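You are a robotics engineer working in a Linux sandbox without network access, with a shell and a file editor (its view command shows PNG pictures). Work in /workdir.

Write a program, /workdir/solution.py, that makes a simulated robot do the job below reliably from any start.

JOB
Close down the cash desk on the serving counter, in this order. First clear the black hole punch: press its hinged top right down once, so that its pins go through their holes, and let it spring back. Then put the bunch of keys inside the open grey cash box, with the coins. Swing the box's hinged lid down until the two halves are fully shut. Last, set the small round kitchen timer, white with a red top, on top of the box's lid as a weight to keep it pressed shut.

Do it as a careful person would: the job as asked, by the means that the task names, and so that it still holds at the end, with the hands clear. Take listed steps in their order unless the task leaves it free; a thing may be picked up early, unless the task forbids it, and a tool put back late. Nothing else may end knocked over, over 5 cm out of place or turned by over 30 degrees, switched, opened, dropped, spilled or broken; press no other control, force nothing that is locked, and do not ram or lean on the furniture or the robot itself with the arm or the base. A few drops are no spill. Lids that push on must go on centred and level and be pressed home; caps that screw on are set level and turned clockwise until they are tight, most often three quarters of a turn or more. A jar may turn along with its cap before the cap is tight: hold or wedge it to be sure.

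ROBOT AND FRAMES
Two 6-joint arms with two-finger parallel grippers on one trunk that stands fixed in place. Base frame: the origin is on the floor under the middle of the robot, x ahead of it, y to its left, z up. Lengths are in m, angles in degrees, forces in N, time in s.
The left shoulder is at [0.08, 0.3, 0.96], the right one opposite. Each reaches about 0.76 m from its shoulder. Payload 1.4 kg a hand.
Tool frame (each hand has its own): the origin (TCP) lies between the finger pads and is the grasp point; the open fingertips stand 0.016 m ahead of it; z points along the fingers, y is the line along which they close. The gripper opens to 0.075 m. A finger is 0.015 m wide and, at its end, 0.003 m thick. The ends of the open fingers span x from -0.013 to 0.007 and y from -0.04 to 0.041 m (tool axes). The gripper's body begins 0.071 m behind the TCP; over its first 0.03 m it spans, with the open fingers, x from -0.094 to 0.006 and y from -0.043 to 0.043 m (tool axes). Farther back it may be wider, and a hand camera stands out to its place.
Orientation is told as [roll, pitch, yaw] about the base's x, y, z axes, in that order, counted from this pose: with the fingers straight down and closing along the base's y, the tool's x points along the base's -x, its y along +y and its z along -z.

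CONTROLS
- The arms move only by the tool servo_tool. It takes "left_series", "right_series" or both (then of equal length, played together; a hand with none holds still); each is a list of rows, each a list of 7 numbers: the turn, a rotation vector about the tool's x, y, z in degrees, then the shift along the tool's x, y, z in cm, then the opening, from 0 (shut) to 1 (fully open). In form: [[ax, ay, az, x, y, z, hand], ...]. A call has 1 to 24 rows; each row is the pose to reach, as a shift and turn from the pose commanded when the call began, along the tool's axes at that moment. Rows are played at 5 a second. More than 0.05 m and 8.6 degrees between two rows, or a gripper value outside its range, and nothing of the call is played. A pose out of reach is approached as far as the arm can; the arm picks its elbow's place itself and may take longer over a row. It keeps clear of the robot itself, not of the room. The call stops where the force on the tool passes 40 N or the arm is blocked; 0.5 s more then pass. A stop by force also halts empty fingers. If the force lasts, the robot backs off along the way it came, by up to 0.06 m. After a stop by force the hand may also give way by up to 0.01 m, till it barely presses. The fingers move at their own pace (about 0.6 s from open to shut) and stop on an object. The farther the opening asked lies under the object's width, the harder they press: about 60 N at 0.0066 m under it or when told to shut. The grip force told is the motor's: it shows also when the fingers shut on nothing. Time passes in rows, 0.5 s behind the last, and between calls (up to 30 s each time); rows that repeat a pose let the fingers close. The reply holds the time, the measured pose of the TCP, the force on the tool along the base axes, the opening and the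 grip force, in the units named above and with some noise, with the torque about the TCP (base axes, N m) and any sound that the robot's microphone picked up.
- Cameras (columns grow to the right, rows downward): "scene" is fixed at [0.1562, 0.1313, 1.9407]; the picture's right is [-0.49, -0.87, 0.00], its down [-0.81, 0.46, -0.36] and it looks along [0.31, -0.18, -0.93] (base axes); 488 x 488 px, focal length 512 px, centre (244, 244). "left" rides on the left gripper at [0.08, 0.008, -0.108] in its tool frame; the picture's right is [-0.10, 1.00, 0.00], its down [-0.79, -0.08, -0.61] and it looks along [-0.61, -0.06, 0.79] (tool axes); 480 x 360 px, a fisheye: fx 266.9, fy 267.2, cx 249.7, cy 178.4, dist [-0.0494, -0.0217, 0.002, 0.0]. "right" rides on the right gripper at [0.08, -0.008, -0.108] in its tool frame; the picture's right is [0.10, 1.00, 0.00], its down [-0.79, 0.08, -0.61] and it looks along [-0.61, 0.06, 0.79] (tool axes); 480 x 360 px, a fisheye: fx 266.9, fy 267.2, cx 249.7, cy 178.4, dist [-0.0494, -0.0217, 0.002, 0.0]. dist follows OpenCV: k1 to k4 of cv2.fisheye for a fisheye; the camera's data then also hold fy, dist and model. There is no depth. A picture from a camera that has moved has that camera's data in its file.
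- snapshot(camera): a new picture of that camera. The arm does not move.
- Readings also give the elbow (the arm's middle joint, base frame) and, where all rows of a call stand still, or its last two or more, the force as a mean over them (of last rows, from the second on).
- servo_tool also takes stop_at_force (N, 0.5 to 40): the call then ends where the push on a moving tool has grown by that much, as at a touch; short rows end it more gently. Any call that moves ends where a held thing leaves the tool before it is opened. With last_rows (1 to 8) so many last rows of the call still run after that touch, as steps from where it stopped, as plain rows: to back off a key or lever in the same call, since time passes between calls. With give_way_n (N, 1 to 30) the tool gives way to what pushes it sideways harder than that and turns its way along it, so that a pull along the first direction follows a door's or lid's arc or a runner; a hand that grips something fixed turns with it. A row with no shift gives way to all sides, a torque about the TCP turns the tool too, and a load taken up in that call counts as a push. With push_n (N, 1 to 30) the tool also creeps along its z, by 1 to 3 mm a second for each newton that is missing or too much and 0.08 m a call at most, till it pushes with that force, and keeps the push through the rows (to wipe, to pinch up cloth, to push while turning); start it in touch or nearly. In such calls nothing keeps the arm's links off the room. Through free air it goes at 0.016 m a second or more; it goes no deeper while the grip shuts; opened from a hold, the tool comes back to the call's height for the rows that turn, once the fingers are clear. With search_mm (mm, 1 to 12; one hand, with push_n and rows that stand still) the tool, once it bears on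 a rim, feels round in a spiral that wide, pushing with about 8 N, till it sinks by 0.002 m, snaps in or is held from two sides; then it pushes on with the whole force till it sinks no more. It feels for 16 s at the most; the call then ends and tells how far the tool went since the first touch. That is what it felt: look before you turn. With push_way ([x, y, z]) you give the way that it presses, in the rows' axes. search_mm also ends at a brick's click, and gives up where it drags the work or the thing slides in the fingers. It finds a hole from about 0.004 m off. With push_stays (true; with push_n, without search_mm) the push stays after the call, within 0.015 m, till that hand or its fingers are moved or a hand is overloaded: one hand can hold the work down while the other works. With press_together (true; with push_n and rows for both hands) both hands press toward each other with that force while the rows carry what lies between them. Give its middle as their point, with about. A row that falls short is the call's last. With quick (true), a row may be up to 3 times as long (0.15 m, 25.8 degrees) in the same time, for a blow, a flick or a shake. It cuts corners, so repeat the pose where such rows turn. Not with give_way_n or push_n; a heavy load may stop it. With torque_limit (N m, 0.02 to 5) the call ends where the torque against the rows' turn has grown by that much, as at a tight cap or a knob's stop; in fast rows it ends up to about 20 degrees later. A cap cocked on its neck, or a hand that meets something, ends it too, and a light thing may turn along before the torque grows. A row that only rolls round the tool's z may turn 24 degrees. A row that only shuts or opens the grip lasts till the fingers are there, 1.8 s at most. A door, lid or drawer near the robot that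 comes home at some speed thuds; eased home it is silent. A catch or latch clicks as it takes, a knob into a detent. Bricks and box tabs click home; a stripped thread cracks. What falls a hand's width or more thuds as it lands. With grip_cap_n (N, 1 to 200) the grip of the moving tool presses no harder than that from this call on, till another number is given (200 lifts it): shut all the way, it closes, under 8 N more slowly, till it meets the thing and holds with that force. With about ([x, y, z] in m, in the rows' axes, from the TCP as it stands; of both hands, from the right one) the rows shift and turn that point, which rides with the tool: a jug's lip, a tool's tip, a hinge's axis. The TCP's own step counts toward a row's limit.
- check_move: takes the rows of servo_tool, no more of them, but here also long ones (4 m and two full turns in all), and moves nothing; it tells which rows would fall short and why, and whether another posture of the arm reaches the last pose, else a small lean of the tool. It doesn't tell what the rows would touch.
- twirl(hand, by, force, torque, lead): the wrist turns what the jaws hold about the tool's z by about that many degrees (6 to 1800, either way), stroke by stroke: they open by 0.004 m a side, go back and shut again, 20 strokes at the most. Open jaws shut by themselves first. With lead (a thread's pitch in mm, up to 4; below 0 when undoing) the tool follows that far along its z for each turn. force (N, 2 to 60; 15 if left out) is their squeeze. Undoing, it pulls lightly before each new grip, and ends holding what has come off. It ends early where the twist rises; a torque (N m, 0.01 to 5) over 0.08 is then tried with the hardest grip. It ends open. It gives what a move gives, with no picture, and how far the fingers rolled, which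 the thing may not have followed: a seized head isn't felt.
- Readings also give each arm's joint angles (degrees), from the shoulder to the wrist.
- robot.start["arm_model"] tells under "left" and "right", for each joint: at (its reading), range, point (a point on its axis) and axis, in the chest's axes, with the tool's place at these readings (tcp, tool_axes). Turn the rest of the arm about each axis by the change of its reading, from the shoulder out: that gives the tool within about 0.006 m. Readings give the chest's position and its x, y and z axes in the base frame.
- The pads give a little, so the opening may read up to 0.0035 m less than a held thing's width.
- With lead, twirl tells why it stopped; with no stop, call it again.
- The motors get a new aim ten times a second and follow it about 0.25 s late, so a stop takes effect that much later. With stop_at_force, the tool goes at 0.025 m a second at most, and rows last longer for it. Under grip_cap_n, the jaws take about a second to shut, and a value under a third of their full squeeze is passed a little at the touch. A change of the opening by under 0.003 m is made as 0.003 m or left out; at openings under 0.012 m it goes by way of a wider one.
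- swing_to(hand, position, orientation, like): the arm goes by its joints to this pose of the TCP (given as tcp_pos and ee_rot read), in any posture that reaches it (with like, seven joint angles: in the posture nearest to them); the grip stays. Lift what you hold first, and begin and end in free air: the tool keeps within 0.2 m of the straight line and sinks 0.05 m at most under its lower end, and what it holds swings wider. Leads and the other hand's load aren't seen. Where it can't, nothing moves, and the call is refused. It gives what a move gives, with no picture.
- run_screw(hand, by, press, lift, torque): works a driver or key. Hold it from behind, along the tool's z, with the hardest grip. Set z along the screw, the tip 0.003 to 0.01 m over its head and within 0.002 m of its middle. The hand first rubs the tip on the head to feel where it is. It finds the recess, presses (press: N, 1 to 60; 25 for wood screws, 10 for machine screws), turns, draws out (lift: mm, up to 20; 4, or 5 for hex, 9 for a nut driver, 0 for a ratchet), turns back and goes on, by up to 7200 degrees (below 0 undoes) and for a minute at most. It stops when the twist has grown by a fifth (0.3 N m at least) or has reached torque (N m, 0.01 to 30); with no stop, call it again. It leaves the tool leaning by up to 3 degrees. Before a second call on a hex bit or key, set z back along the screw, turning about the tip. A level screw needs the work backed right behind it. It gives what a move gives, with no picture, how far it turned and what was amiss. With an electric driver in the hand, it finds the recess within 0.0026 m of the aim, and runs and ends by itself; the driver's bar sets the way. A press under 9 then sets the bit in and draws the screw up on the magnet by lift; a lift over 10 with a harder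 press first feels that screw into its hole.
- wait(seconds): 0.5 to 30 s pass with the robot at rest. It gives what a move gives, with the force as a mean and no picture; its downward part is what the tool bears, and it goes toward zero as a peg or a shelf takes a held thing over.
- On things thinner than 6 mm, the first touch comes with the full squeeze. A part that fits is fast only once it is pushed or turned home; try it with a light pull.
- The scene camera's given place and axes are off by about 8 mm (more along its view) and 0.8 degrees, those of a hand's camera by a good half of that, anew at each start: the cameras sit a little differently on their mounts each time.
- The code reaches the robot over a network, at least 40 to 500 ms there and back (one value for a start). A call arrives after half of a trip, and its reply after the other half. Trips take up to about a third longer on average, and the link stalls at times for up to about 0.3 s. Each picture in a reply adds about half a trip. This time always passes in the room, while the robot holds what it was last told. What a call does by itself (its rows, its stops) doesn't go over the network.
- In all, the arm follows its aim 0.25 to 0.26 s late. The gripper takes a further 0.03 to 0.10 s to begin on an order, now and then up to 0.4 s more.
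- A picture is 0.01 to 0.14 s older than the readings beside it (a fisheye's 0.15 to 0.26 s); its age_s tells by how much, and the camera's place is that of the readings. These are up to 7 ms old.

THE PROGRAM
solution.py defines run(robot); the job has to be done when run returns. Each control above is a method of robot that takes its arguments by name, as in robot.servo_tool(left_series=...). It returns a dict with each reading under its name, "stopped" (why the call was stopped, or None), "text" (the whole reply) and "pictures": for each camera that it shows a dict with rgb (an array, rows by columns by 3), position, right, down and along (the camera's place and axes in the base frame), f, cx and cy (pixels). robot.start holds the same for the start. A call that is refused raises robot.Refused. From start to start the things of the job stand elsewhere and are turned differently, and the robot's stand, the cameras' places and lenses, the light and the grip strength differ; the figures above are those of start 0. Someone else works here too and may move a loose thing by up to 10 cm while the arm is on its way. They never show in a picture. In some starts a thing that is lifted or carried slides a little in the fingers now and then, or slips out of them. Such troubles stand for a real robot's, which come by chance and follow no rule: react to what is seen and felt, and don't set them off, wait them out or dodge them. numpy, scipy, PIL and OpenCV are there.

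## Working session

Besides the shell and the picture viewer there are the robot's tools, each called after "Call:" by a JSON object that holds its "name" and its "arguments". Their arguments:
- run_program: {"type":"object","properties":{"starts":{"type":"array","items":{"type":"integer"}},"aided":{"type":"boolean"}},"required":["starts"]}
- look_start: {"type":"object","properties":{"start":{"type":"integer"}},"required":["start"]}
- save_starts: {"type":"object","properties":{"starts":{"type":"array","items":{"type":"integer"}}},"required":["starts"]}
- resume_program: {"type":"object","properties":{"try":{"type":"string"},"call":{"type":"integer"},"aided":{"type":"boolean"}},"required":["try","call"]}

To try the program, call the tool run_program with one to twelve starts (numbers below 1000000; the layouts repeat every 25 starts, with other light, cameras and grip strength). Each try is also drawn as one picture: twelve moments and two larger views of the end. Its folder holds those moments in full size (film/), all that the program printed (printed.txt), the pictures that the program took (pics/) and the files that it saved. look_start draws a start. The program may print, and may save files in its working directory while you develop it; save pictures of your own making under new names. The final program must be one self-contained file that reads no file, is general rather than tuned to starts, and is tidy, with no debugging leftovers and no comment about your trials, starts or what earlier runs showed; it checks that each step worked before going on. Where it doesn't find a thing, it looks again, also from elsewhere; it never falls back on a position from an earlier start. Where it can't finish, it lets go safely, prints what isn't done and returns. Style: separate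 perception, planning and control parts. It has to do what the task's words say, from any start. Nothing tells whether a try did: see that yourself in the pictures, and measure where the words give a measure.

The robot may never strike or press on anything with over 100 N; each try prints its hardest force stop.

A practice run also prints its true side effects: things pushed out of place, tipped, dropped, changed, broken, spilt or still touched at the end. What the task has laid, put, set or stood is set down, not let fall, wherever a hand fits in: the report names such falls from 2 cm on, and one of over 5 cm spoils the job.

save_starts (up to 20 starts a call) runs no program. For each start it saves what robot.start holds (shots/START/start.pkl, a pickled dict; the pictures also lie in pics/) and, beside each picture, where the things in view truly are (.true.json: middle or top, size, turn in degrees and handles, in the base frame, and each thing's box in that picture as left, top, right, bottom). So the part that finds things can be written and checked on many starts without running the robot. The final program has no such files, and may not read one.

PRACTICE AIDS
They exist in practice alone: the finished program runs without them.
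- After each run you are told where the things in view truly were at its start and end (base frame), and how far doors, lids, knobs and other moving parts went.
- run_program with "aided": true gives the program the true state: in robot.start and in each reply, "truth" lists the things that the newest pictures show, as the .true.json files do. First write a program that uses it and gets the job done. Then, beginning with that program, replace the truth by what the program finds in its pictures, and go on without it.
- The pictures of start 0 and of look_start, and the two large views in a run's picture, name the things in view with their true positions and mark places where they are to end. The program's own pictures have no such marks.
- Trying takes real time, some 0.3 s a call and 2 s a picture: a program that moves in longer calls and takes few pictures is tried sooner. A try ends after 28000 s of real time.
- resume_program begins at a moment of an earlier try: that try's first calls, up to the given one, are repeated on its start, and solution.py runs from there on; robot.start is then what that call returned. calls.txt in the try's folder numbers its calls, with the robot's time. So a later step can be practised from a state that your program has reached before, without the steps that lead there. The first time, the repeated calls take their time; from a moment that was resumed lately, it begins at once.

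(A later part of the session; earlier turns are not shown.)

Call:
{"name": "run_program", "arguments": {"starts": [200,201,202,203,204,205,206,207,208,209,210,211], "aided": false}}

```text
start 200: the program ran to its end; ended at 351 s after 162 calls; force stops 0; side effects: none; picture: runs/025_start200/film.png
truly, at the start (base frame, m): hole punch lever middle [0.51, 0.26, 0.938], turned to -0.0 degrees (shut 0.0, open 16.0); bunch of keys middle [0.481, -0.286, 0.883], turned 82.0 degrees; cash box top [0.507, -0.05, 0.884], turned -93.0 degrees; cash box lid middle [0.637, -0.056, 1.014], turned to 105.0 degrees (shut 0.0, open 105.0); kitchen timer middle [0.489, 0.132, 0.897], turned -92.0 degrees; hole punch middle [0.52, 0.26, 0.899], turned -90.0 degrees; coin middle [0.484, -0.126, 0.885], turned -109.0 degrees; dial middle [0.489, 0.132, 0.928], turned to 0.0 degrees (shut 0.0, open 355.0); coin middle [0.483, -0.076, 0.885], turned -69.0 degrees; coin middle [0.534, -0.124, 0.885], turned 91.0 degrees; coin middle [0.533, -0.074, 0.885], turned 131.0 degrees; cash box middle [0.507, -0.05, 0.906], turned -93.0 degrees; coin middle [0.481, -0.026, 0.885], turned -29.0 degrees; coin middle [0.48, 0.024, 0.885], turned 11.0 degrees; card reader cancel key middle [0.64, -0.411, 0.905], slid to -0.0 (shut 0.0, open 0.002); coin middle [0.531, -0.024, 0.885], turned 171.0 degrees
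truly, at the end (base frame, m): hole punch lever middle [0.51, 0.26, 0.938], turned to -0.0 degrees (shut 0.0, open 16.0); cash box top [0.508, -0.05, 0.884], turned -92.0 degrees; cash box lid middle [0.506, -0.05, 0.956], turned to -0.0 degrees (shut 0.0, open 105.0); kitchen timer middle [0.471, -0.044, 0.98], turned -75.0 degrees; hole punch middle [0.52, 0.26, 0.899], turned -90.0 degrees; card reader enter key middle [0.635, -0.443, 0.905], slid to -0.0 (shut 0.0, open 0.002); card reader cancel key middle [0.64, -0.411, 0.905], slid to -0.0 (shut 0.0, open 0.002); dial middle [0.471, -0.044, 1.01], turned to 0.0 degrees (shut 0.0, open 355.0); card reader five key middle [0.669, -0.433, 0.911], slid to -0.0 (shut 0.0, open 0.002)
truly, parts that move: hole punch lever turns from 0 (shut) to 16 (open) degrees: -0 at the start, -0 to 16 on the way, -0 at the end; cash box lid turns from 0 (shut) to 105 (open) degrees: 105 at the start, -0 to 105 on the way, -0 at the end; dial turns from 0 (shut) to 355 (open) degrees: 0 at the start, 0 to 0 on the way, 0 at the end; card reader cancel key slides from 0 (shut) to 2 (open) mm: -0 at the start, -0 to -0 on the way, -0 at the end; card reader enter key slides from 0 (shut) to 2 (open) mm: -0 at the start, -0 to -0 on the way, -0 at the end; coffee machine switch turns from -7 (shut) to 7 (open) degrees: -7 at the start, -7 to -7 on the way, -7 at the end; coffee machine lid turns from 0 (shut) to 100 (open) degrees: -0 at the start, -0 to -0 on the way, -0 at the end; card reader five key slides from 0 (shut) to 2 (open) mm: -0 at the start, -0 to -0 on the way, -0 at the end
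The cash desk is closed down.

start 201: the program ran to its end; ended at 435 s after 185 calls; force stops 0; side effects: none; picture: runs/025_start201/film.png
truly, at the start (base frame, m): hole punch lever middle [0.46, 0.21, 0.938], turned to -0.0 degrees (shut 0.0, open 16.0); bunch of keys middle [0.503, -0.371, 0.883], turned -58.0 degrees; cash box top [0.463, -0.128, 0.884], turned -125.0 degrees; cash box lid middle [0.569, -0.203, 1.014], turned to 105.0 degrees (shut 0.0, open 105.0); kitchen timer middle [0.399, 0.09, 0.897], turned 55.0 degrees; coin middle [0.403, -0.179, 0.885], turned -141.0 degrees; coin middle [0.446, -0.205, 0.885], turned 59.0 degrees; hole punch middle [0.47, 0.21, 0.899], turned -90.0 degrees; coin middle [0.429, -0.136, 0.885], turned -101.0 degrees; coin middle [0.471, -0.162, 0.885], turned 99.0 degrees; cash box middle [0.463, -0.128, 0.906], turned -125.0 degrees; dial middle [0.399, 0.09, 0.928], turned to 0.0 degrees (shut 0.0, open 355.0); coin middle [0.455, -0.094, 0.885], turned -61.0 degrees; coin middle [0.497, -0.12, 0.885], turned 139.0 degrees; coin middle [0.48, -0.051, 0.885], turned -21.0 degrees; coin middle [0.523, -0.077, 0.885], turned 179.0 degrees
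truly, at the end (base frame, m): hole punch lever middle [0.46, 0.21, 0.938], turned to -0.0 degrees (shut 0.0, open 16.0); cash box top [0.463, -0.128, 0.884], turned -125.0 degrees; cash box lid middle [0.461, -0.127, 0.956], turned to -0.0 degrees (shut 0.0, open 105.0); kitchen timer middle [0.418, -0.103, 0.98], turned -21.0 degrees; coin middle [0.403, -0.179, 0.885], turned -141.0 degrees; coin middle [0.446, -0.205, 0.885], turned 59.0 degrees; hole punch middle [0.47, 0.21, 0.899], turned -90.0 degrees; desk bell middle [0.52, 0.57, 0.911], turned 90.0 degrees; dial middle [0.418, -0.103, 1.01], turned to 0.0 degrees (shut 0.0, open 355.0); coin middle [0.471, -0.162, 0.885], turned 99.0 degrees; card reader enter key middle [0.585, -0.493, 0.905], slid to -0.0 (shut 0.0, open 0.002); card reader cancel key middle [0.59, -0.461, 0.905], slid to -0.0 (shut 0.0, open 0.002); cash box middle [0.463, -0.128, 0.906], turned -125.0 degrees; card reader five key middle [0.619, -0.483, 0.911], slid to -0.0 (shut 0.0, open 0.002); guest pager middle [0.62, 0.3, 0.89], turned -90.0 degrees; coin middle [0.502, -0.116, 0.885], turned 138.0 degrees
truly, parts that move: hole punch lever turns from 0 (shut) to 16 (open) degrees: -0 at the start, -0 to 16 on the way, -0 at the end; cash box lid turns from 0 (shut) to 105 (open) degrees: 105 at the start, -0 to 105 on the way, -0 at the end; dial turns from 0 (shut) to 355 (open) degrees: 0 at the start, 0 to 0 on the way, 0 at the end; card reader cancel key slides from 0 (shut) to 2 (open) mm: -0 at the start, -0 to -0 on the way, -0 at the end; card reader enter key slides from 0 (shut) to 2 (open) mm: -0 at the start, -0 to -0 on the way, -0 at the end; card reader five key slides from 0 (shut) to 2 (open) mm: -0 at the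 start, -0 to -0 on the way, -0 at the end; coffee machine switch turns from -7 (shut) to 7 (open) degrees: -7 at the start, -7 to -7 on the way, -7 at the end; coffee machine lid turns from 0 (shut) to 100 (open) degrees: -0 at the start, -0 to -0 on the way, -0 at the end
stow_keys: the hand does not see the keys as expected
stow_keys: the right arm was stopped: stopped in row 4 (right hand): the held thing left the tool; the commanded pose is now the measured one
The cash desk is closed down.

start 202: the program ran to its end; ended at 369 s after 175 calls; force stops 0; side effects: none; picture: runs/025_start202/film.png
truly, at the start (base frame, m): hole punch lever middle [0.56, 0.26, 0.938], turned to -0.0 degrees (shut 0.0, open 16.0); bunch of keys middle [0.496, -0.31, 0.883], turned -96.0 degrees; cash box top [0.544, -0.105, 0.884], turned 101.0 degrees; cash box lid middle [0.416, -0.13, 1.014], turned to 105.0 degrees (shut 0.0, open 105.0); kitchen timer middle [0.568, 0.128, 0.897], turned -108.0 degrees; hole punch middle [0.57, 0.26, 0.899], turned -90.0 degrees; dial middle [0.568, 0.128, 0.928], turned to 0.0 degrees (shut 0.0, open 355.0); coin middle [0.54, -0.184, 0.885], turned 45.0 degrees; coin middle [0.526, -0.136, 0.885], turned 5.0 degrees; coin middle [0.513, -0.087, 0.885], turned -35.0 degrees; cash box middle [0.544, -0.105, 0.906], turned 101.0 degrees; coin middle [0.588, -0.171, 0.885], turned -155.0 degrees; coin middle [0.575, -0.123, 0.885], turned 165.0 degrees; coin middle [0.5, -0.039, 0.885], turned -75.0 degrees; guest pager middle [0.72, 0.35, 0.89], turned -90.0 degrees; guest pager middle [0.72, 0.21, 0.89], turned -90.0 degrees
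truly, at the end (base frame, m): hole punch lever middle [0.56, 0.26, 0.938], turned to -0.0 degrees (shut 0.0, open 16.0); cash box lid middle [0.547, -0.105, 0.956], turned to -0.0 degrees (shut 0.0, open 105.0); kitchen timer middle [0.503, -0.098, 0.98], turned -107.0 degrees; hole punch middle [0.57, 0.26, 0.899], turned -90.0 degrees; dial middle [0.503, -0.098, 1.01], turned to 0.2 degrees (shut 0.0, open 355.0)
truly, parts that move: hole punch lever turns from 0 (shut) to 16 (open) degrees: -0 at the start, -0 to 16 on the way, -0 at the end; cash box lid turns from 0 (shut) to 105 (open) degrees: 105 at the start, -0 to 105 on the way, -0 at the end; dial turns from 0 (shut) to 355 (open) degrees: 0 at the start, 0 to 0.2 on the way, 0.2 at the end; card reader cancel key slides from 0 (shut) to 2 (open) mm: -0 at the start, -0 to -0 on the way, -0 at the end; card reader enter key slides from 0 (shut) to 2 (open) mm: -0 at the start, -0 to -0 on the way, -0 at the end; butter lid turns from 0 (shut) to 95 (open) degrees: -0 at the start, -0 to -0 on the way, -0 at the end; pager one key slides from 0 (shut) to 4 (open) mm: -0 at the start, -0 to -0 on the way, -0 at the end; pager four key slides from 0 (shut) to 4 (open) mm: -0 at the start, -0 to -0 on the way, -0 at the end
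stow_keys: the keys have moved
The cash desk is closed down.

start 203: the program ran to its end; ended at 296 s after 147 calls; force stops 0; side effects: none; picture: runs/025_start203/film.png
truly, at the start (base frame, m): hole punch lever middle [0.51, 0.16, 0.938], turned to -0.0 degrees (shut 0.0, open 16.0); bunch of keys middle [0.532, -0.506, 0.883], turned -152.0 degrees; cash box top [0.522, -0.209, 0.884], turned -176.0 degrees; cash box lid middle [0.532, -0.339, 1.014], turned to 105.0 degrees (shut 0.0, open 105.0); kitchen timer middle [0.559, 0.036, 0.897], turned 26.0 degrees; coin middle [0.444, -0.195, 0.885], turned 168.0 degrees; coin middle [0.501, -0.237, 0.885], turned 48.0 degrees; coin middle [0.494, -0.188, 0.885], turned -152.0 degrees; cash box middle [0.522, -0.209, 0.906], turned -176.0 degrees; coin middle [0.55, -0.23, 0.885], turned 88.0 degrees; coin middle [0.543, -0.181, 0.885], turned -112.0 degrees; hole punch middle [0.52, 0.16, 0.899], turned -90.0 degrees; coin middle [0.6, -0.223, 0.885], turned 128.0 degrees; coin middle [0.593, -0.174, 0.885], turned -72.0 degrees; desk bell middle [0.57, 0.52, 0.911], turned 90.0 degrees; guest pager middle [0.67, 0.25, 0.89], turned -90.0 degrees
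truly, at the end (base frame, m): hole punch lever middle [0.51, 0.16, 0.938], turned to -0.0 degrees (shut 0.0, open 16.0); cash box lid middle [0.522, -0.207, 0.956], turned to -0.0 degrees (shut 0.0, open 105.0); kitchen timer middle [0.523, -0.169, 0.98], turned 65.0 degrees; coin middle [0.451, -0.244, 0.885], turned 8.0 degrees; coin middle [0.501, -0.237, 0.885], turned 48.0 degrees; desk bell middle [0.57, 0.52, 0.911], turned 90.0 degrees; cash box middle [0.522, -0.209, 0.906], turned -176.0 degrees; dial middle [0.523, -0.169, 1.01], turned to 0.0 degrees (shut 0.0, open 355.0); coin middle [0.551, -0.23, 0.885], turned 88.0 degrees; hole punch middle [0.52, 0.16, 0.899], turned -90.0 degrees; card reader cancel key middle [0.64, -0.511, 0.905], slid to -0.0 (shut 0.0, open 0.002); card reader enter key middle [0.635, -0.543, 0.905], slid to -0.0 (shut 0.0, open 0.002)
truly, parts that move: hole punch lever turns from 0 (shut) to 16 (open) degrees: -0 at the start, -0 to 16 on the way, -0 at the end; cash box lid turns from 0 (shut) to 105 (open) degrees: 105 at the start, -0 to 105 on the way, -0 at the end; dial turns from 0 (shut) to 355 (open) degrees: 0 at the start, 0 to 0 on the way, 0 at the end; card reader cancel key slides from 0 (shut) to 2 (open) mm: -0 at the start, -0 to -0 on the way, -0 at the end; card reader enter key slides from 0 (shut) to 2 (open) mm: -0 at the start, -0 to -0 on the way, -0 at the end; butter lid turns from 0 (shut) to 95 (open) degrees: -0 at the start, -0 to -0 on the way, -0 at the end; pager one key slides from 0 (shut) to 4 (open) mm: -0 at the start, -0 to -0 on the way, -0 at the end; spoons drawer slides from 0 (shut) to 416 (open) mm: 0 at the start, 0 to 0 on the way, 0 at the end
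The cash desk is closed down.

start 204: the program ran to its end; ended at 323 s after 167 calls; force stops 0; side effects: none; picture: runs/025_start204/film.png
truly, at the start (base frame, m): hole punch lever middle [0.51, 0.21, 0.938], turned to -0.0 degrees (shut 0.0, open 16.0); bunch of keys middle [0.466, -0.415, 0.883], turned -90.0 degrees; cash box top [0.551, -0.155, 0.884], turned -96.0 degrees; cash box lid middle [0.68, -0.169, 1.014], turned to 105.0 degrees (shut 0.0, open 105.0); kitchen timer middle [0.509, 0.06, 0.897], turned -54.0 degrees; coin middle [0.523, -0.229, 0.885], turned -112.0 degrees; hole punch middle [0.52, 0.21, 0.899], turned -90.0 degrees; coin middle [0.525, -0.179, 0.885], turned -72.0 degrees; coin middle [0.573, -0.231, 0.885], turned 88.0 degrees; coin middle [0.527, -0.129, 0.885], turned -32.0 degrees; cash box middle [0.551, -0.155, 0.906], turned -96.0 degrees; coin middle [0.575, -0.181, 0.885], turned 128.0 degrees; coin middle [0.529, -0.079, 0.885], turned 8.0 degrees; dial middle [0.509, 0.06, 0.928], turned to 0.0 degrees (shut 0.0, open 355.0); coin middle [0.577, -0.131, 0.885], turned 168.0 degrees; coin middle [0.579, -0.081, 0.885], turned -152.0 degrees
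truly, at the end (base frame, m): hole punch lever middle [0.51, 0.21, 0.938], turned to -0.0 degrees (shut 0.0, open 16.0); cash box lid middle [0.548, -0.154, 0.956], turned to -0.0 degrees (shut 0.0, open 105.0); kitchen timer middle [0.508, -0.149, 0.98], turned -78.0 degrees; hole punch middle [0.52, 0.21, 0.899], turned -90.0 degrees; desk bell middle [0.57, 0.57, 0.911], turned 90.0 degrees; dial middle [0.508, -0.149, 1.01], turned to 0.0 degrees (shut 0.0, open 355.0); card reader enter key middle [0.635, -0.493, 0.905], slid to -0.0 (shut 0.0, open 0.002); card reader cancel key middle [0.64, -0.461, 0.905], slid to -0.0 (shut 0.0, open 0.002); cash box middle [0.55, -0.154, 0.906], turned -96.0 degrees
truly, parts that move: hole punch lever turns from 0 (shut) to 16 (open) degrees: -0 at the start, -0 to 16 on the way, -0 at the end; cash box lid turns from 0 (shut) to 105 (open) degrees: 105 at the start, -0 to 105 on the way, -0 at the end; dial turns from 0 (shut) to 355 (open) degrees: 0 at the start, 0 to 0 on the way, 0 at the end; card reader cancel key slides from 0 (shut) to 2 (open) mm: -0 at the start, -0 to -0 on the way, -0 at the end; card reader enter key slides from 0 (shut) to 2 (open) mm: -0 at the start, -0 to -0 on the way, -0 at the end; butter lid turns from 0 (shut) to 95 (open) degrees: -0 at the start, -0 to -0 on the way, -0 at the end; pager three key slides from 0 (shut) to 4 (open) mm: -0 at the start, -0 to -0 on the way, -0 at the end; card reader five key slides from 0 (shut) to 2 (open) mm: -0 at the start, -0 to -0 on the way, -0 at the end
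The cash desk is closed down.

start 205: the program ran to its end; ended at 331 s after 149 calls; force stops 0; side effects: none; picture: runs/025_start205/film.png
truly, at the start (base frame, m): hole punch lever middle [0.51, 0.21, 0.938], turned to -0.0 degrees (shut 0.0, open 16.0); bunch of keys middle [0.468, -0.442, 0.883], turned -13.0 degrees; cash box top [0.509, -0.09, 0.884], turned 7.0 degrees; cash box lid middle [0.493, 0.039, 1.014], turned to 105.0 degrees (shut 0.0, open 105.0); kitchen timer middle [0.491, 0.08, 0.897], turned 83.0 degrees; coin middle [0.44, -0.129, 0.885], turned 111.0 degrees; hole punch middle [0.52, 0.21, 0.899], turned -90.0 degrees; coin middle [0.431, -0.08, 0.885], turned -49.0 degrees; coin middle [0.489, -0.119, 0.885], turned 71.0 degrees; coin middle [0.48, -0.07, 0.885], turned -89.0 degrees; cash box middle [0.509, -0.09, 0.906], turned 7.0 degrees; dial middle [0.491, 0.08, 0.928], turned to 0.0 degrees (shut 0.0, open 355.0); coin middle [0.538, -0.11, 0.885], turned 31.0 degrees; coin middle [0.529, -0.061, 0.885], turned -129.0 degrees; coin middle [0.587, -0.1, 0.885], turned -9.0 degrees; guest pager middle [0.67, 0.3, 0.89], turned -90.0 degrees
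truly, at the end (base frame, m): hole punch lever middle [0.51, 0.21, 0.938], turned to -0.0 degrees (shut 0.0, open 16.0); cash box lid middle [0.509, -0.092, 0.956], turned to -0.0 degrees (shut 0.0, open 105.0); kitchen timer middle [0.515, -0.132, 0.98], turned 30.0 degrees; hole punch middle [0.52, 0.21, 0.899], turned -90.0 degrees; desk bell middle [0.57, 0.57, 0.911], turned 90.0 degrees; dial middle [0.515, -0.132, 1.01], turned to 0.0 degrees (shut 0.0, open 355.0); card reader enter key middle [0.635, -0.493, 0.905], slid to -0.0 (shut 0.0, open 0.002); card reader cancel key middle [0.64, -0.461, 0.905], slid to -0.0 (shut 0.0, open 0.002)
truly, parts that move: hole punch lever turns from 0 (shut) to 16 (open) degrees: -0 at the start, -0 to 16 on the way, -0 at the end; cash box lid turns from 0 (shut) to 105 (open) degrees: 105 at the start, -0 to 105 on the way, -0 at the end; dial turns from 0 (shut) to 355 (open) degrees: 0 at the start, 0 to 0 on the way, 0 at the end; card reader cancel key slides from 0 (shut) to 2 (open) mm: -0 at the start, -0 to -0 on the way, -0 at the end; card reader enter key slides from 0 (shut) to 2 (open) mm: -0 at the start, -0 to -0 on the way, -0 at the end; coffee machine switch turns from -7 (shut) to 7 (open) degrees: -7 at the start, -7 to -7 on the way, -7 at the end; card reader five key slides from 0 (shut) to 2 (open) mm: -0 at the start, -0 to -0 on the way, -0 at the end; butter lid turns from 0 (shut) to 95 (open) degrees: -0 at the start, -0 to -0 on the way, -0 at the end
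The cash desk is closed down.

start 206: the program ran to its end; ended at 361 s after 199 calls; force stops 0; side effects: none; picture: runs/025_start206/film.png
truly, at the start (base frame, m): hole punch lever middle [0.56, 0.21, 0.938], turned to -0.0 degrees (shut 0.0, open 16.0); bunch of keys middle [0.539, -0.292, 0.883], turned 42.0 degrees; cash box top [0.575, -0.098, 0.884], turned 4.0 degrees; cash box lid middle [0.565, 0.032, 1.014], turned to 105.0 degrees (shut 0.0, open 105.0); kitchen timer middle [0.627, 0.06, 0.897], turned -167.0 degrees; coin middle [0.505, -0.134, 0.885], turned 109.0 degrees; hole punch middle [0.57, 0.21, 0.899], turned -90.0 degrees; coin middle [0.554, -0.126, 0.885], turned 68.0 degrees; coin middle [0.497, -0.084, 0.885], turned -52.0 degrees; coin middle [0.547, -0.077, 0.885], turned -92.0 degrees; cash box middle [0.575, -0.098, 0.906], turned 4.0 degrees; coin middle [0.603, -0.119, 0.885], turned 28.0 degrees; coin middle [0.596, -0.07, 0.885], turned -132.0 degrees; coin middle [0.653, -0.112, 0.885], turned -12.0 degrees; guest pager middle [0.72, 0.3, 0.89], turned -90.0 degrees; dial middle [0.627, 0.06, 0.928], turned to 0.0 degrees (shut 0.0, open 355.0)
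truly, at the end (base frame, m): hole punch lever middle [0.56, 0.21, 0.938], turned to -0.0 degrees (shut 0.0, open 16.0); cash box lid middle [0.575, -0.1, 0.956], turned to -0.0 degrees (shut 0.0, open 105.0); kitchen timer middle [0.588, -0.055, 0.98], turned 176.0 degrees; hole punch middle [0.57, 0.21, 0.899], turned -90.0 degrees
truly, parts that move: hole punch lever turns from 0 (shut) to 16 (open) degrees: -0 at the start, -0 to 16 on the way, -0 at the end; cash box lid turns from 0 (shut) to 105 (open) degrees: 105 at the start, -0 to 105 on the way, -0 at the end; dial turns from 0 (shut) to 355 (open) degrees: 0 at the start, 0 to 0 on the way, 0 at the end; card reader cancel key slides from 0 (shut) to 2 (open) mm: -0 at the start, -0 to -0 on the way, -0 at the end; card reader enter key slides from 0 (shut) to 2 (open) mm: -0 at the start, -0 to -0 on the way, -0 at the end; coffee machine switch turns from -7 (shut) to 7 (open) degrees: -7 at the start, -7 to -7 on the way, -7 at the end; pager one key slides from 0 (shut) to 4 (open) mm: -0 at the start, -0 to -0 on the way, -0 at the end; pager four key slides from 0 (shut) to 4 (open) mm: -0 at the start, -0 to -0 on the way, -0 at the end
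weight_lid: the timer has slid in the fingers
The cash desk is closed down.

start 207: the program ran to its end; ended at 365 s after 179 calls; force stops 0; side effects: none; picture: runs/025_start207/film.png
truly, at the start (base frame, m): hole punch lever middle [0.56, 0.21, 0.938], turned to -0.0 degrees (shut 0.0, open 16.0); bunch of keys middle [0.561, -0.396, 0.883], turned -167.0 degrees; cash box top [0.588, -0.104, 0.884], turned 20.0 degrees; cash box lid middle [0.544, 0.018, 1.014], turned to 105.0 degrees (shut 0.0, open 105.0); kitchen timer middle [0.62, 0.086, 0.897], turned 88.0 degrees; coin middle [0.529, -0.157, 0.885], turned 124.0 degrees; hole punch middle [0.57, 0.21, 0.899], turned -90.0 degrees; coin middle [0.509, -0.111, 0.885], turned -36.0 degrees; coin middle [0.575, -0.137, 0.885], turned 84.0 degrees; coin middle [0.555, -0.091, 0.885], turned -76.0 degrees; cash box middle [0.588, -0.104, 0.906], turned 20.0 degrees; coin middle [0.621, -0.117, 0.885], turned 44.0 degrees; coin middle [0.601, -0.071, 0.885], turned -116.0 degrees; dial middle [0.62, 0.086, 0.928], turned to 0.0 degrees (shut 0.0, open 355.0); guest pager middle [0.72, 0.3, 0.89], turned -90.0 degrees; card reader cancel key middle [0.69, -0.461, 0.905], slid to -0.0 (shut 0.0, open 0.002)
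truly, at the end (base frame, m): hole punch lever middle [0.56, 0.21, 0.938], turned to -0.0 degrees (shut 0.0, open 16.0); cash box lid middle [0.589, -0.106, 0.956], turned to -0.0 degrees (shut 0.0, open 105.0); kitchen timer middle [0.565, -0.064, 0.98], turned 41.0 degrees; hole punch middle [0.57, 0.21, 0.899], turned -90.0 degrees; desk bell middle [0.62, 0.57, 0.911], turned 90.0 degrees
truly, parts that move: hole punch lever turns from 0 (shut) to 16 (open) degrees: -0 at the start, -0 to 16 on the way, -0 at the end; cash box lid turns from 0 (shut) to 105 (open) degrees: 105 at the start, -0 to 105 on the way, -0 at the end; dial turns from 0 (shut) to 355 (open) degrees: 0 at the start, 0 to 0 on the way, 0 at the end; card reader cancel key slides from 0 (shut) to 2 (open) mm: -0 at the start, -0 to -0 on the way, -0 at the end; card reader enter key slides from 0 (shut) to 2 (open) mm: -0 at the start, -0 to -0 on the way, -0 at the end; coffee machine switch turns from -7 (shut) to 7 (open) degrees: -7 at the start, -7 to -7 on the way, -7 at the end; card reader five key slides from 0 (shut) to 2 (open) mm: -0 at the start, -0 to -0 on the way, -0 at the end; butter lid turns from 0 (shut) to 95 (open) degrees: -0 at the start, -0 to -0 on the way, -0 at the end
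stow_keys: the right arm was stopped: stopped in row 6 (right hand): the held thing left the tool; the commanded pose is now the measured one
The cash desk is closed down.

start 208: the program ran to its end; ended at 332 s after 164 calls; force stops 0; side effects: none; picture: runs/025_start208/film.png
truly, at the start (base frame, m): hole punch lever middle [0.51, 0.26, 0.938], turned to -0.0 degrees (shut 0.0, open 16.0); bunch of keys middle [0.458, -0.307, 0.883], turned -145.0 degrees; cash box top [0.531, -0.095, 0.884], turned 174.0 degrees; cash box lid middle [0.517, -0.224, 1.014], turned to 105.0 degrees (shut 0.0, open 105.0); kitchen timer middle [0.532, 0.126, 0.897], turned 90.0 degrees; hole punch middle [0.52, 0.26, 0.899], turned -90.0 degrees; coin middle [0.455, -0.117, 0.885], turned -2.0 degrees; coin middle [0.505, -0.119, 0.885], turned 38.0 degrees; coin middle [0.457, -0.067, 0.885], turned 158.0 degrees; dial middle [0.532, 0.126, 0.928], turned to 0.0 degrees (shut 0.0, open 355.0); cash box middle [0.531, -0.095, 0.906], turned 174.0 degrees; coin middle [0.507, -0.069, 0.885], turned -162.0 degrees; coin middle [0.555, -0.121, 0.885], turned 78.0 degrees; coin middle [0.557, -0.071, 0.885], turned -122.0 degrees; coin middle [0.605, -0.123, 0.885], turned 118.0 degrees; card reader cancel key middle [0.64, -0.411, 0.905], slid to -0.0 (shut 0.0, open 0.002)
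truly, at the end (base frame, m): hole punch lever middle [0.51, 0.26, 0.938], turned to -0.0 degrees (shut 0.0, open 16.0); cash box lid middle [0.531, -0.093, 0.956], turned to -0.0 degrees (shut 0.0, open 105.0); kitchen timer middle [0.524, -0.055, 0.98], turned 135.0 degrees; hole punch middle [0.52, 0.26, 0.899], turned -90.0 degrees; coin middle [0.455, -0.117, 0.885], turned -2.0 degrees; desk bell middle [0.57, 0.62, 0.911], turned 90.0 degrees; coin middle [0.505, -0.119, 0.885], turned 38.0 degrees
truly, parts that move: hole punch lever turns from 0 (shut) to 16 (open) degrees: -0 at the start, -0 to 16 on the way, -0 at the end; cash box lid turns from 0 (shut) to 105 (open) degrees: 105 at the start, -0 to 105 on the way, -0 at the end; dial turns from 0 (shut) to 355 (open) degrees: 0 at the start, 0 to 0 on the way, 0 at the end; card reader cancel key slides from 0 (shut) to 2 (open) mm: -0 at the start, -0 to -0 on the way, -0 at the end; card reader enter key slides from 0 (shut) to 2 (open) mm: -0 at the start, -0 to -0 on the way, -0 at the end; coffee machine switch turns from -7 (shut) to 7 (open) degrees: -7 at the start, -7 to -7 on the way, -7 at the end; coffee machine lid turns from 0 (shut) to 100 (open) degrees: -0 at the start, -0 to -0 on the way, -0 at the end; card reader five key slides from 0 (shut) to 2 (open) mm: -0 at the start, -0 to -0 on the way, -0 at the end
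The cash desk is closed down.

start 209: the program ran to its end; ended at 296 s after 156 calls; force stops 0; side effects: none; picture: runs/025_start209/film.png
truly, at the start (base frame, m): hole punch lever middle [0.56, 0.26, 0.938], turned to -0.0 degrees (shut 0.0, open 16.0); bunch of keys middle [0.539, -0.358, 0.883], turned 136.0 degrees; cash box top [0.579, -0.064, 0.884], turned 62.0 degrees; cash box lid middle [0.465, -0.002, 1.014], turned to 105.0 degrees (shut 0.0, open 105.0); kitchen timer middle [0.574, 0.136, 0.897], turned -11.0 degrees; hole punch middle [0.57, 0.26, 0.899], turned -90.0 degrees; coin middle [0.525, -0.122, 0.885], turned 6.0 degrees; coin middle [0.571, -0.143, 0.885], turned 166.0 degrees; dial middle [0.574, 0.136, 0.928], turned to 0.0 degrees (shut 0.0, open 355.0); coin middle [0.546, -0.076, 0.885], turned -34.0 degrees; coin middle [0.591, -0.097, 0.885], turned 126.0 degrees; cash box middle [0.579, -0.064, 0.906], turned 62.0 degrees; card reader cancel key middle [0.69, -0.411, 0.905], slid to -0.0 (shut 0.0, open 0.002); coin middle [0.567, -0.031, 0.885], turned -75.0 degrees; card reader enter key middle [0.685, -0.443, 0.905], slid to -0.0 (shut 0.0, open 0.002); guest pager middle [0.72, 0.35, 0.89], turned -90.0 degrees
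truly, at the end (base frame, m): hole punch lever middle [0.56, 0.26, 0.938], turned to -0.0 degrees (shut 0.0, open 16.0); cash box lid middle [0.581, -0.065, 0.956], turned to -0.0 degrees (shut 0.0, open 105.0); kitchen timer middle [0.54, -0.042, 0.98], turned -47.0 degrees; hole punch middle [0.57, 0.26, 0.899], turned -90.0 degrees
truly, parts that move: hole punch lever turns from 0 (shut) to 16 (open) degrees: -0 at the start, -0 to 16 on the way, -0 at the end; cash box lid turns from 0 (shut) to 105 (open) degrees: 105 at the start, -0 to 105 on the way, -0 at the end; dial turns from 0 (shut) to 355 (open) degrees: 0 at the start, 0 to 0 on the way, 0 at the end; card reader cancel key slides from 0 (shut) to 2 (open) mm: -0 at the start, -0 to -0 on the way, -0 at the end; card reader enter key slides from 0 (shut) to 2 (open) mm: -0 at the start, -0 to -0 on the way, -0 at the end; card reader five key slides from 0 (shut) to 2 (open) mm: -0 at the start, -0 to -0 on the way, -0 at the end; coffee machine switch turns from -7 (shut) to 7 (open) degrees: -7 at the start, -7 to -7 on the way, -7 at the end; butter lid turns from 0 (shut) to 95 (open) degrees: -0 at the start, -0 to -0 on the way, -0 at the end
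The cash desk is closed down.

start 210: the program ran to its end; ended at 384 s after 170 calls; force stops 0; side effects: none; picture: runs/025_start210/film.png
truly, at the start (base frame, m): hole punch lever middle [0.46, 0.21, 0.938], turned to -0.0 degrees (shut 0.0, open 16.0); bunch of keys middle [0.515, -0.384, 0.883], turned 9.0 degrees; cash box top [0.46, -0.083, 0.884], turned -169.0 degrees; cash box lid middle [0.485, -0.211, 1.014], turned to 105.0 degrees (shut 0.0, open 105.0); kitchen timer middle [0.437, 0.082, 0.897], turned -141.0 degrees; hole punch middle [0.47, 0.21, 0.899], turned -90.0 degrees; coin middle [0.394, -0.127, 0.885], turned 15.0 degrees; coin middle [0.442, -0.114, 0.885], turned 55.0 degrees; coin middle [0.381, -0.079, 0.885], turned 175.0 degrees; dial middle [0.437, 0.082, 0.928], turned to 0.0 degrees (shut 0.0, open 355.0); coin middle [0.429, -0.065, 0.885], turned -145.0 degrees; cash box middle [0.46, -0.083, 0.906], turned -169.0 degrees; coin middle [0.491, -0.101, 0.885], turned 95.0 degrees; coin middle [0.478, -0.052, 0.885], turned -105.0 degrees; guest pager middle [0.62, 0.3, 0.89], turned -90.0 degrees; coin middle [0.539, -0.087, 0.885], turned 135.0 degrees
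truly, at the end (base frame, m): hole punch lever middle [0.46, 0.21, 0.938], turned to -0.0 degrees (shut 0.0, open 16.0); cash box lid middle [0.459, -0.081, 0.956], turned to -0.0 degrees (shut 0.0, open 105.0); kitchen timer middle [0.451, -0.036, 0.98], turned 143.0 degrees; hole punch middle [0.47, 0.21, 0.899], turned -90.0 degrees; card reader enter key middle [0.585, -0.493, 0.905], slid to -0.0 (shut 0.0, open 0.002); card reader cancel key middle [0.59, -0.461, 0.905], slid to -0.0 (shut 0.0, open 0.002); card reader five key middle [0.619, -0.483, 0.911], slid to -0.0 (shut 0.0, open 0.002); guest pager middle [0.62, 0.3, 0.89], turned -90.0 degrees; cash box middle [0.46, -0.083, 0.906], turned -169.0 degrees; dial middle [0.451, -0.036, 1.01], turned to 0.0 degrees (shut 0.0, open 355.0)
truly, parts that move: hole punch lever turns from 0 (shut) to 16 (open) degrees: -0 at the start, -0 to 16 on the way, -0 at the end; cash box lid turns from 0 (shut) to 105 (open) degrees: 105 at the start, -0 to 105 on the way, -0 at the end; dial turns from 0 (shut) to 355 (open) degrees: 0 at the start, 0 to 0 on the way, 0 at the end; card reader cancel key slides from 0 (shut) to 2 (open) mm: -0 at the start, -0 to -0 on the way, -0 at the end; card reader enter key slides from 0 (shut) to 2 (open) mm: -0 at the start, -0 to -0 on the way, -0 at the end; card reader five key slides from 0 (shut) to 2 (open) mm: -0 at the start, -0 to -0 on the way, -0 at the end; coffee machine switch turns from -7 (shut) to 7 (open) degrees: -7 at the start, -7 to -7 on the way, -7 at the end; receipt printer feed button slides from 0 (shut) to 2 (open) mm: -0 at the start, -0 to -0 on the way, -0 at the end
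stow_keys: the keys have moved
The cash desk is closed down.

start 211: the program ran to its end; ended at 325 s after 157 calls; force stops 0; side effects: none; picture: runs/025_start211/film.png
truly, at the start (base frame, m): hole punch lever middle [0.56, 0.26, 0.938], turned to -0.0 degrees (shut 0.0, open 16.0); bunch of keys middle [0.583, -0.342, 0.883], turned 108.0 degrees; cash box top [0.571, -0.087, 0.884], turned 61.0 degrees; cash box lid middle [0.457, -0.025, 1.014], turned to 105.0 degrees (shut 0.0, open 105.0); kitchen timer middle [0.541, 0.139, 0.897], turned 137.0 degrees; hole punch middle [0.57, 0.26, 0.899], turned -90.0 degrees; coin middle [0.517, -0.145, 0.885], turned 5.0 degrees; coin middle [0.563, -0.166, 0.885], turned 165.0 degrees; dial middle [0.541, 0.139, 0.928], turned to 0.0 degrees (shut 0.0, open 355.0); coin middle [0.538, -0.099, 0.885], turned -35.0 degrees; coin middle [0.583, -0.12, 0.885], turned 125.0 degrees; cash box middle [0.571, -0.087, 0.906], turned 61.0 degrees; coin middle [0.559, -0.054, 0.885], turned -75.0 degrees; coin middle [0.604, -0.075, 0.885], turned 85.0 degrees; card reader cancel key middle [0.69, -0.411, 0.905], slid to -0.0 (shut 0.0, open 0.002); card reader enter key middle [0.685, -0.443, 0.905], slid to -0.0 (shut 0.0, open 0.002)
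truly, at the end (base frame, m): hole punch lever middle [0.56, 0.26, 0.938], turned to -0.0 degrees (shut 0.0, open 16.0); cash box lid middle [0.573, -0.088, 0.956], turned to -0.0 degrees (shut 0.0, open 105.0); kitchen timer middle [0.607, -0.128, 0.98], turned 137.0 degrees; hole punch middle [0.57, 0.26, 0.899], turned -90.0 degrees
truly, parts that move: hole punch lever turns from 0 (shut) to 16 (open) degrees: -0 at the start, -0 to 16 on the way, -0 at the end; cash box lid turns from 0 (shut) to 105 (open) degrees: 105 at the start, -0 to 105 on the way, -0 at the end; dial turns from 0 (shut) to 355 (open) degrees: 0 at the start, 0 to 0 on the way, 0 at the end; card reader cancel key slides from 0 (shut) to 2 (open) mm: -0 at the start, -0 to -0 on the way, -0 at the end; card reader enter key slides from 0 (shut) to 2 (open) mm: -0 at the start, -0 to -0 on the way, -0 at the end; card reader five key slides from 0 (shut) to 2 (open) mm: -0 at the start, -0 to -0 on the way, -0 at the end; pager one key slides from 0 (shut) to 4 (open) mm: -0 at the start, -0 to -0 on the way, -0 at the end; pager four key slides from 0 (shut) to 4 (open) mm: -0 at the start, -0 to -0 on the way, -0 at the end
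The cash desk is closed down.
```

View /workdir/runs/025_start201/film.png

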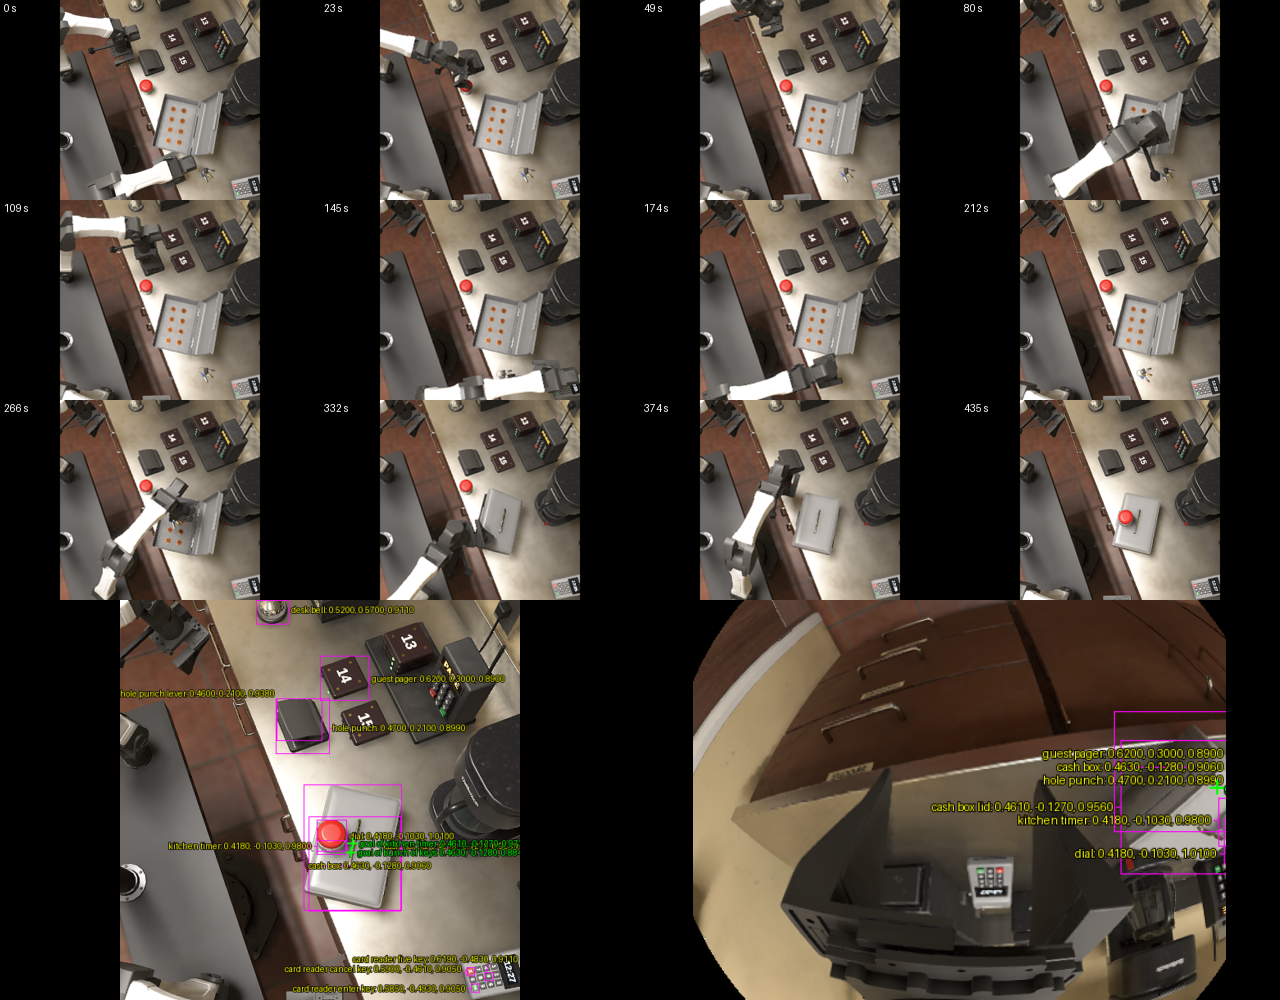

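View /workdir/runs/025_start207/film.png

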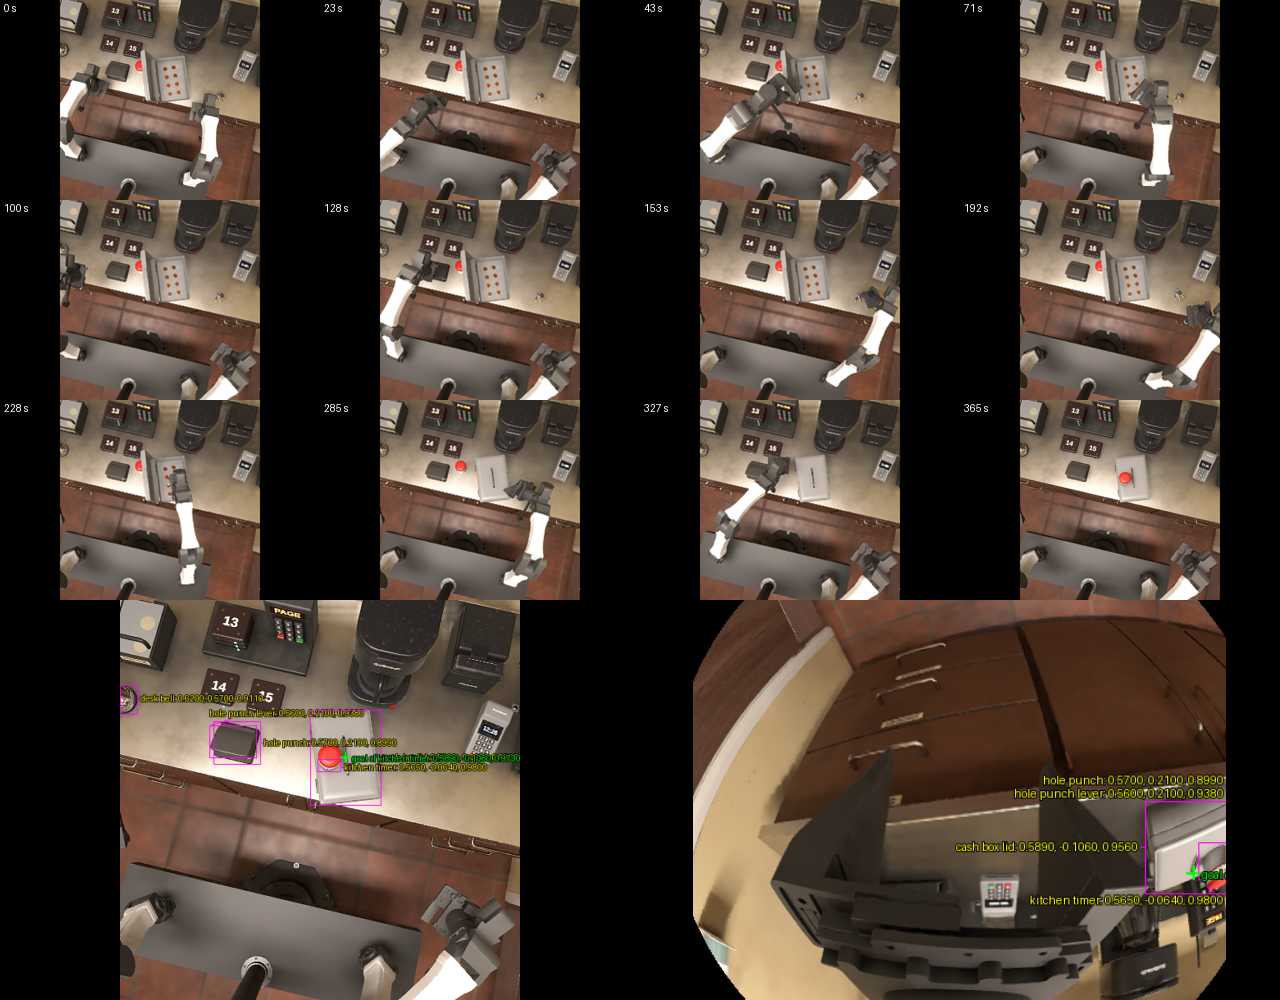

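```bash
cd /workdir && ls runs/025_start201 runs/025_start201/pics | head -120 && cat runs/025_start201/calls.txt | cut -c1-150 | head -200
```

```text
runs/025_start201:
calls.txt
film
film.png
pics
printed.txt
solution.py

runs/025_start201/pics:
000_left.json
000_left.png
000_right.json
000_right.png
000_scene.json
000_scene.png
004_scene.json
004_scene.png
011_left.json
011_left.png
014_left.json
014_left.png
018_left.json
018_left.png
027_right.json
027_right.png
030_right.json
030_right.png
034_right.json
034_right.png
041_left.json
041_left.png
058_left.json
058_left.png
065_right.json
065_right.png
068_right.json
068_right.png
073_scene.json
073_scene.png
076_right.json
076_right.png
079_right.json
079_right.png
100_scene.json
100_scene.png
103_right.json
103_right.png
106_right.json
106_right.png
127_right.json
127_right.png
142_right.json
142_right.png
147_right.json
147_right.png
179_scene.json
179_scene.png
184_right.json
184_right.png
188_right.json
188_right.png
192_right.json
192_right.png
197_right.json
197_right.png
202_right.json
202_right.png
203_right.json
203_right.png
220_scene.json
220_scene.png
1 3.5 s servo_tool
2 6.3 s servo_tool
3 6.6 s snapshot
4 17.9 s servo_tool
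5 23.5 s servo_tool
6 25.1 s servo_tool
7 26.1 s swing_to
8 26.4 s snapshot
9 32.6 s servo_tool
10 32.9 s snapshot
11 40.4 s servo_tool
12 41.4 s servo_tool
13 41.8 s snapshot
14 49.4 s servo_tool
15 54.7 s servo_tool
16 60.3 s servo_tool
17 63.5 s servo_tool
18 64.6 s swing_to
19 64.9 s snapshot
20 71.8 s servo_tool
21 72.1 s snapshot
22 79.8 s servo_tool
23 80.8 s servo_tool
24 81.1 s snapshot
25 89.2 s servo_tool
26 92.0 s servo_tool
27 97.7 s servo_tool
28 99.9 s servo_tool
29 100.2 s snapshot
30 102.3 s servo_tool
31 103.5 s servo_tool
32 105.0 s servo_tool
33 106.4 s servo_tool
34 107.8 s servo_tool
35 109.2 s servo_tool
36 110.6 s servo_tool
37 112.0 s servo_tool
38 113.5 s servo_tool
39 114.9 s servo_tool
40 116.3 s servo_tool
41 117.7 s servo_tool
42 121.9 s servo_tool
43 122.2 s snapshot
44 128.8 s servo_tool
45 130.6 s servo_tool
46 136.4 s servo_tool
47 140.6 s servo_tool
48 140.9 s snapshot
49 144.5 s servo_tool
50 144.8 s snapshot
51 148.9 s servo_tool
52 154.5 s servo_tool
53 157.9 s servo_tool
54 158.2 s snapshot
55 173.6 s servo_tool
56 173.9 s snapshot
57 177.5 s servo_tool
58 178.8 s servo_tool
59 179.1 s snapshot
60 182.4 s servo_tool
61 183.6 s servo_tool
62 184.9 s servo_tool
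63 186.0 s servo_tool
64 187.2 s servo_tool
65 188.4 s servo_tool
66 189.7 s servo_tool
67 190.9 s servo_tool
68 193.7 s servo_tool
69 194.9 s servo_tool
70 196.6 s servo_tool
71 198.0 s servo_tool
72 202.2 s servo_tool
73 204.2 s servo_tool
74 206.5 s servo_tool
75 210.9 s servo_tool
76 211.9 s swing_to
77 212.3 s snapshot
78 226.8 s servo_tool
79 227.1 s snapshot
80 230.5 s servo_tool
81 231.7 s servo_tool
82 232.0 s snapshot
83 235.8 s servo_tool
84 236.8 s servo_tool
85 238.1 s servo_tool
86 239.1 s servo_tool
87 240.1 s servo_tool
88 241.1 s servo_tool
89 242.3 s servo_tool
90 243.6 s servo_tool
91 244.8 s servo_tool
92 246.0 s servo_tool
93 249.0 s servo_tool
94 250.3 s servo_tool
95 251.9 s servo_tool
96 253.5 s servo_tool
97 258.7 s servo_tool
98 261.7 s servo_tool
99 266.1 s servo_tool
100 266.4 s snapshot
101 269.9 s servo_tool
102 271.3 s servo_tool
103 272.9 s servo_tool
104 274.4 s servo_tool
105 275.4 s servo_tool
106 276.4 s servo_tool
107 277.6 s servo_tool
108 278.8 s servo_tool
109 280.0 s servo_tool
110 281.3 s servo_tool
111 282.9 s servo_tool
112 286.5 s servo_tool
113 288.3 s servo_tool
114 288.6 s snapshot
115 298.0 s servo_tool
116 300.0 s servo_tool
117 303.2 s servo_tool
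118 303.5 s snapshot
119 306.7 s servo_tool
120 308.3 s servo_tool
121 309.5 s servo_tool
122 311.1 s servo_tool
123 312.7 s servo_tool
124 314.6 s servo_tool
125 316.2 s servo_tool
126 317.6 s servo_tool
127 319.2 s servo_tool
128 320.2 s servo_tool
129 321.3 s servo_tool
130 322.9 s servo_tool
131 323.9 s servo_tool
132 325.5 s servo_tool
133 326.6 s servo_tool
134 327.8 s servo_tool
135 329.4 s servo_tool
136 330.8 s servo_tool
137 332.2 s servo_tool
138 333.7 s servo_tool
139 335.3 s servo_tool
140 336.9 s servo_tool
141 338.2 s servo_tool
142 339.4 s servo_tool
143 341.2 s servo_tool
144 345.0 s servo_tool
145 350.8 s servo_tool
146 354.0 s servo_tool
147 354.3 s snapshot
148 367.6 s servo_tool
149 371.2 s servo_tool
150 373.8 s servo_tool
151 374.1 s snapshot
152 376.4 s servo_tool
153 377.4 s servo_tool
154 378.5 s servo_tool
155 378.8 s snapshot
156 381.0 s servo_tool
157 382.7 s servo_tool
158 383.7 s servo_tool
159 384.0 s snapshot
160 387.5 s servo_tool
161 388.7 s servo_tool
162 390.4 s servo_tool
163 391.9 s servo_tool
164 392.2 s snapshot
165 398.4 s servo_tool
166 400.0 s servo_tool
167 402.7 s servo_tool
168 403.0 s snapshot
169 404.2 s snapshot
170 407.1 s servo_tool
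171 408.1 s servo_tool
172 409.4 s servo_tool
173 410.6 s servo_tool
174 411.8 s servo_tool
175 413.0 s servo_tool
176 414.2 s servo_tool
177 415.5 s servo_tool
178 416.7 s servo_tool
179 417.9 s servo_tool
180 419.1 s servo_tool
181 420.7 s servo_tool
182 424.3 s servo_tool
183 430.0 s servo_tool
184 434.6 s servo_tool
185 434.9 s snapshot
```

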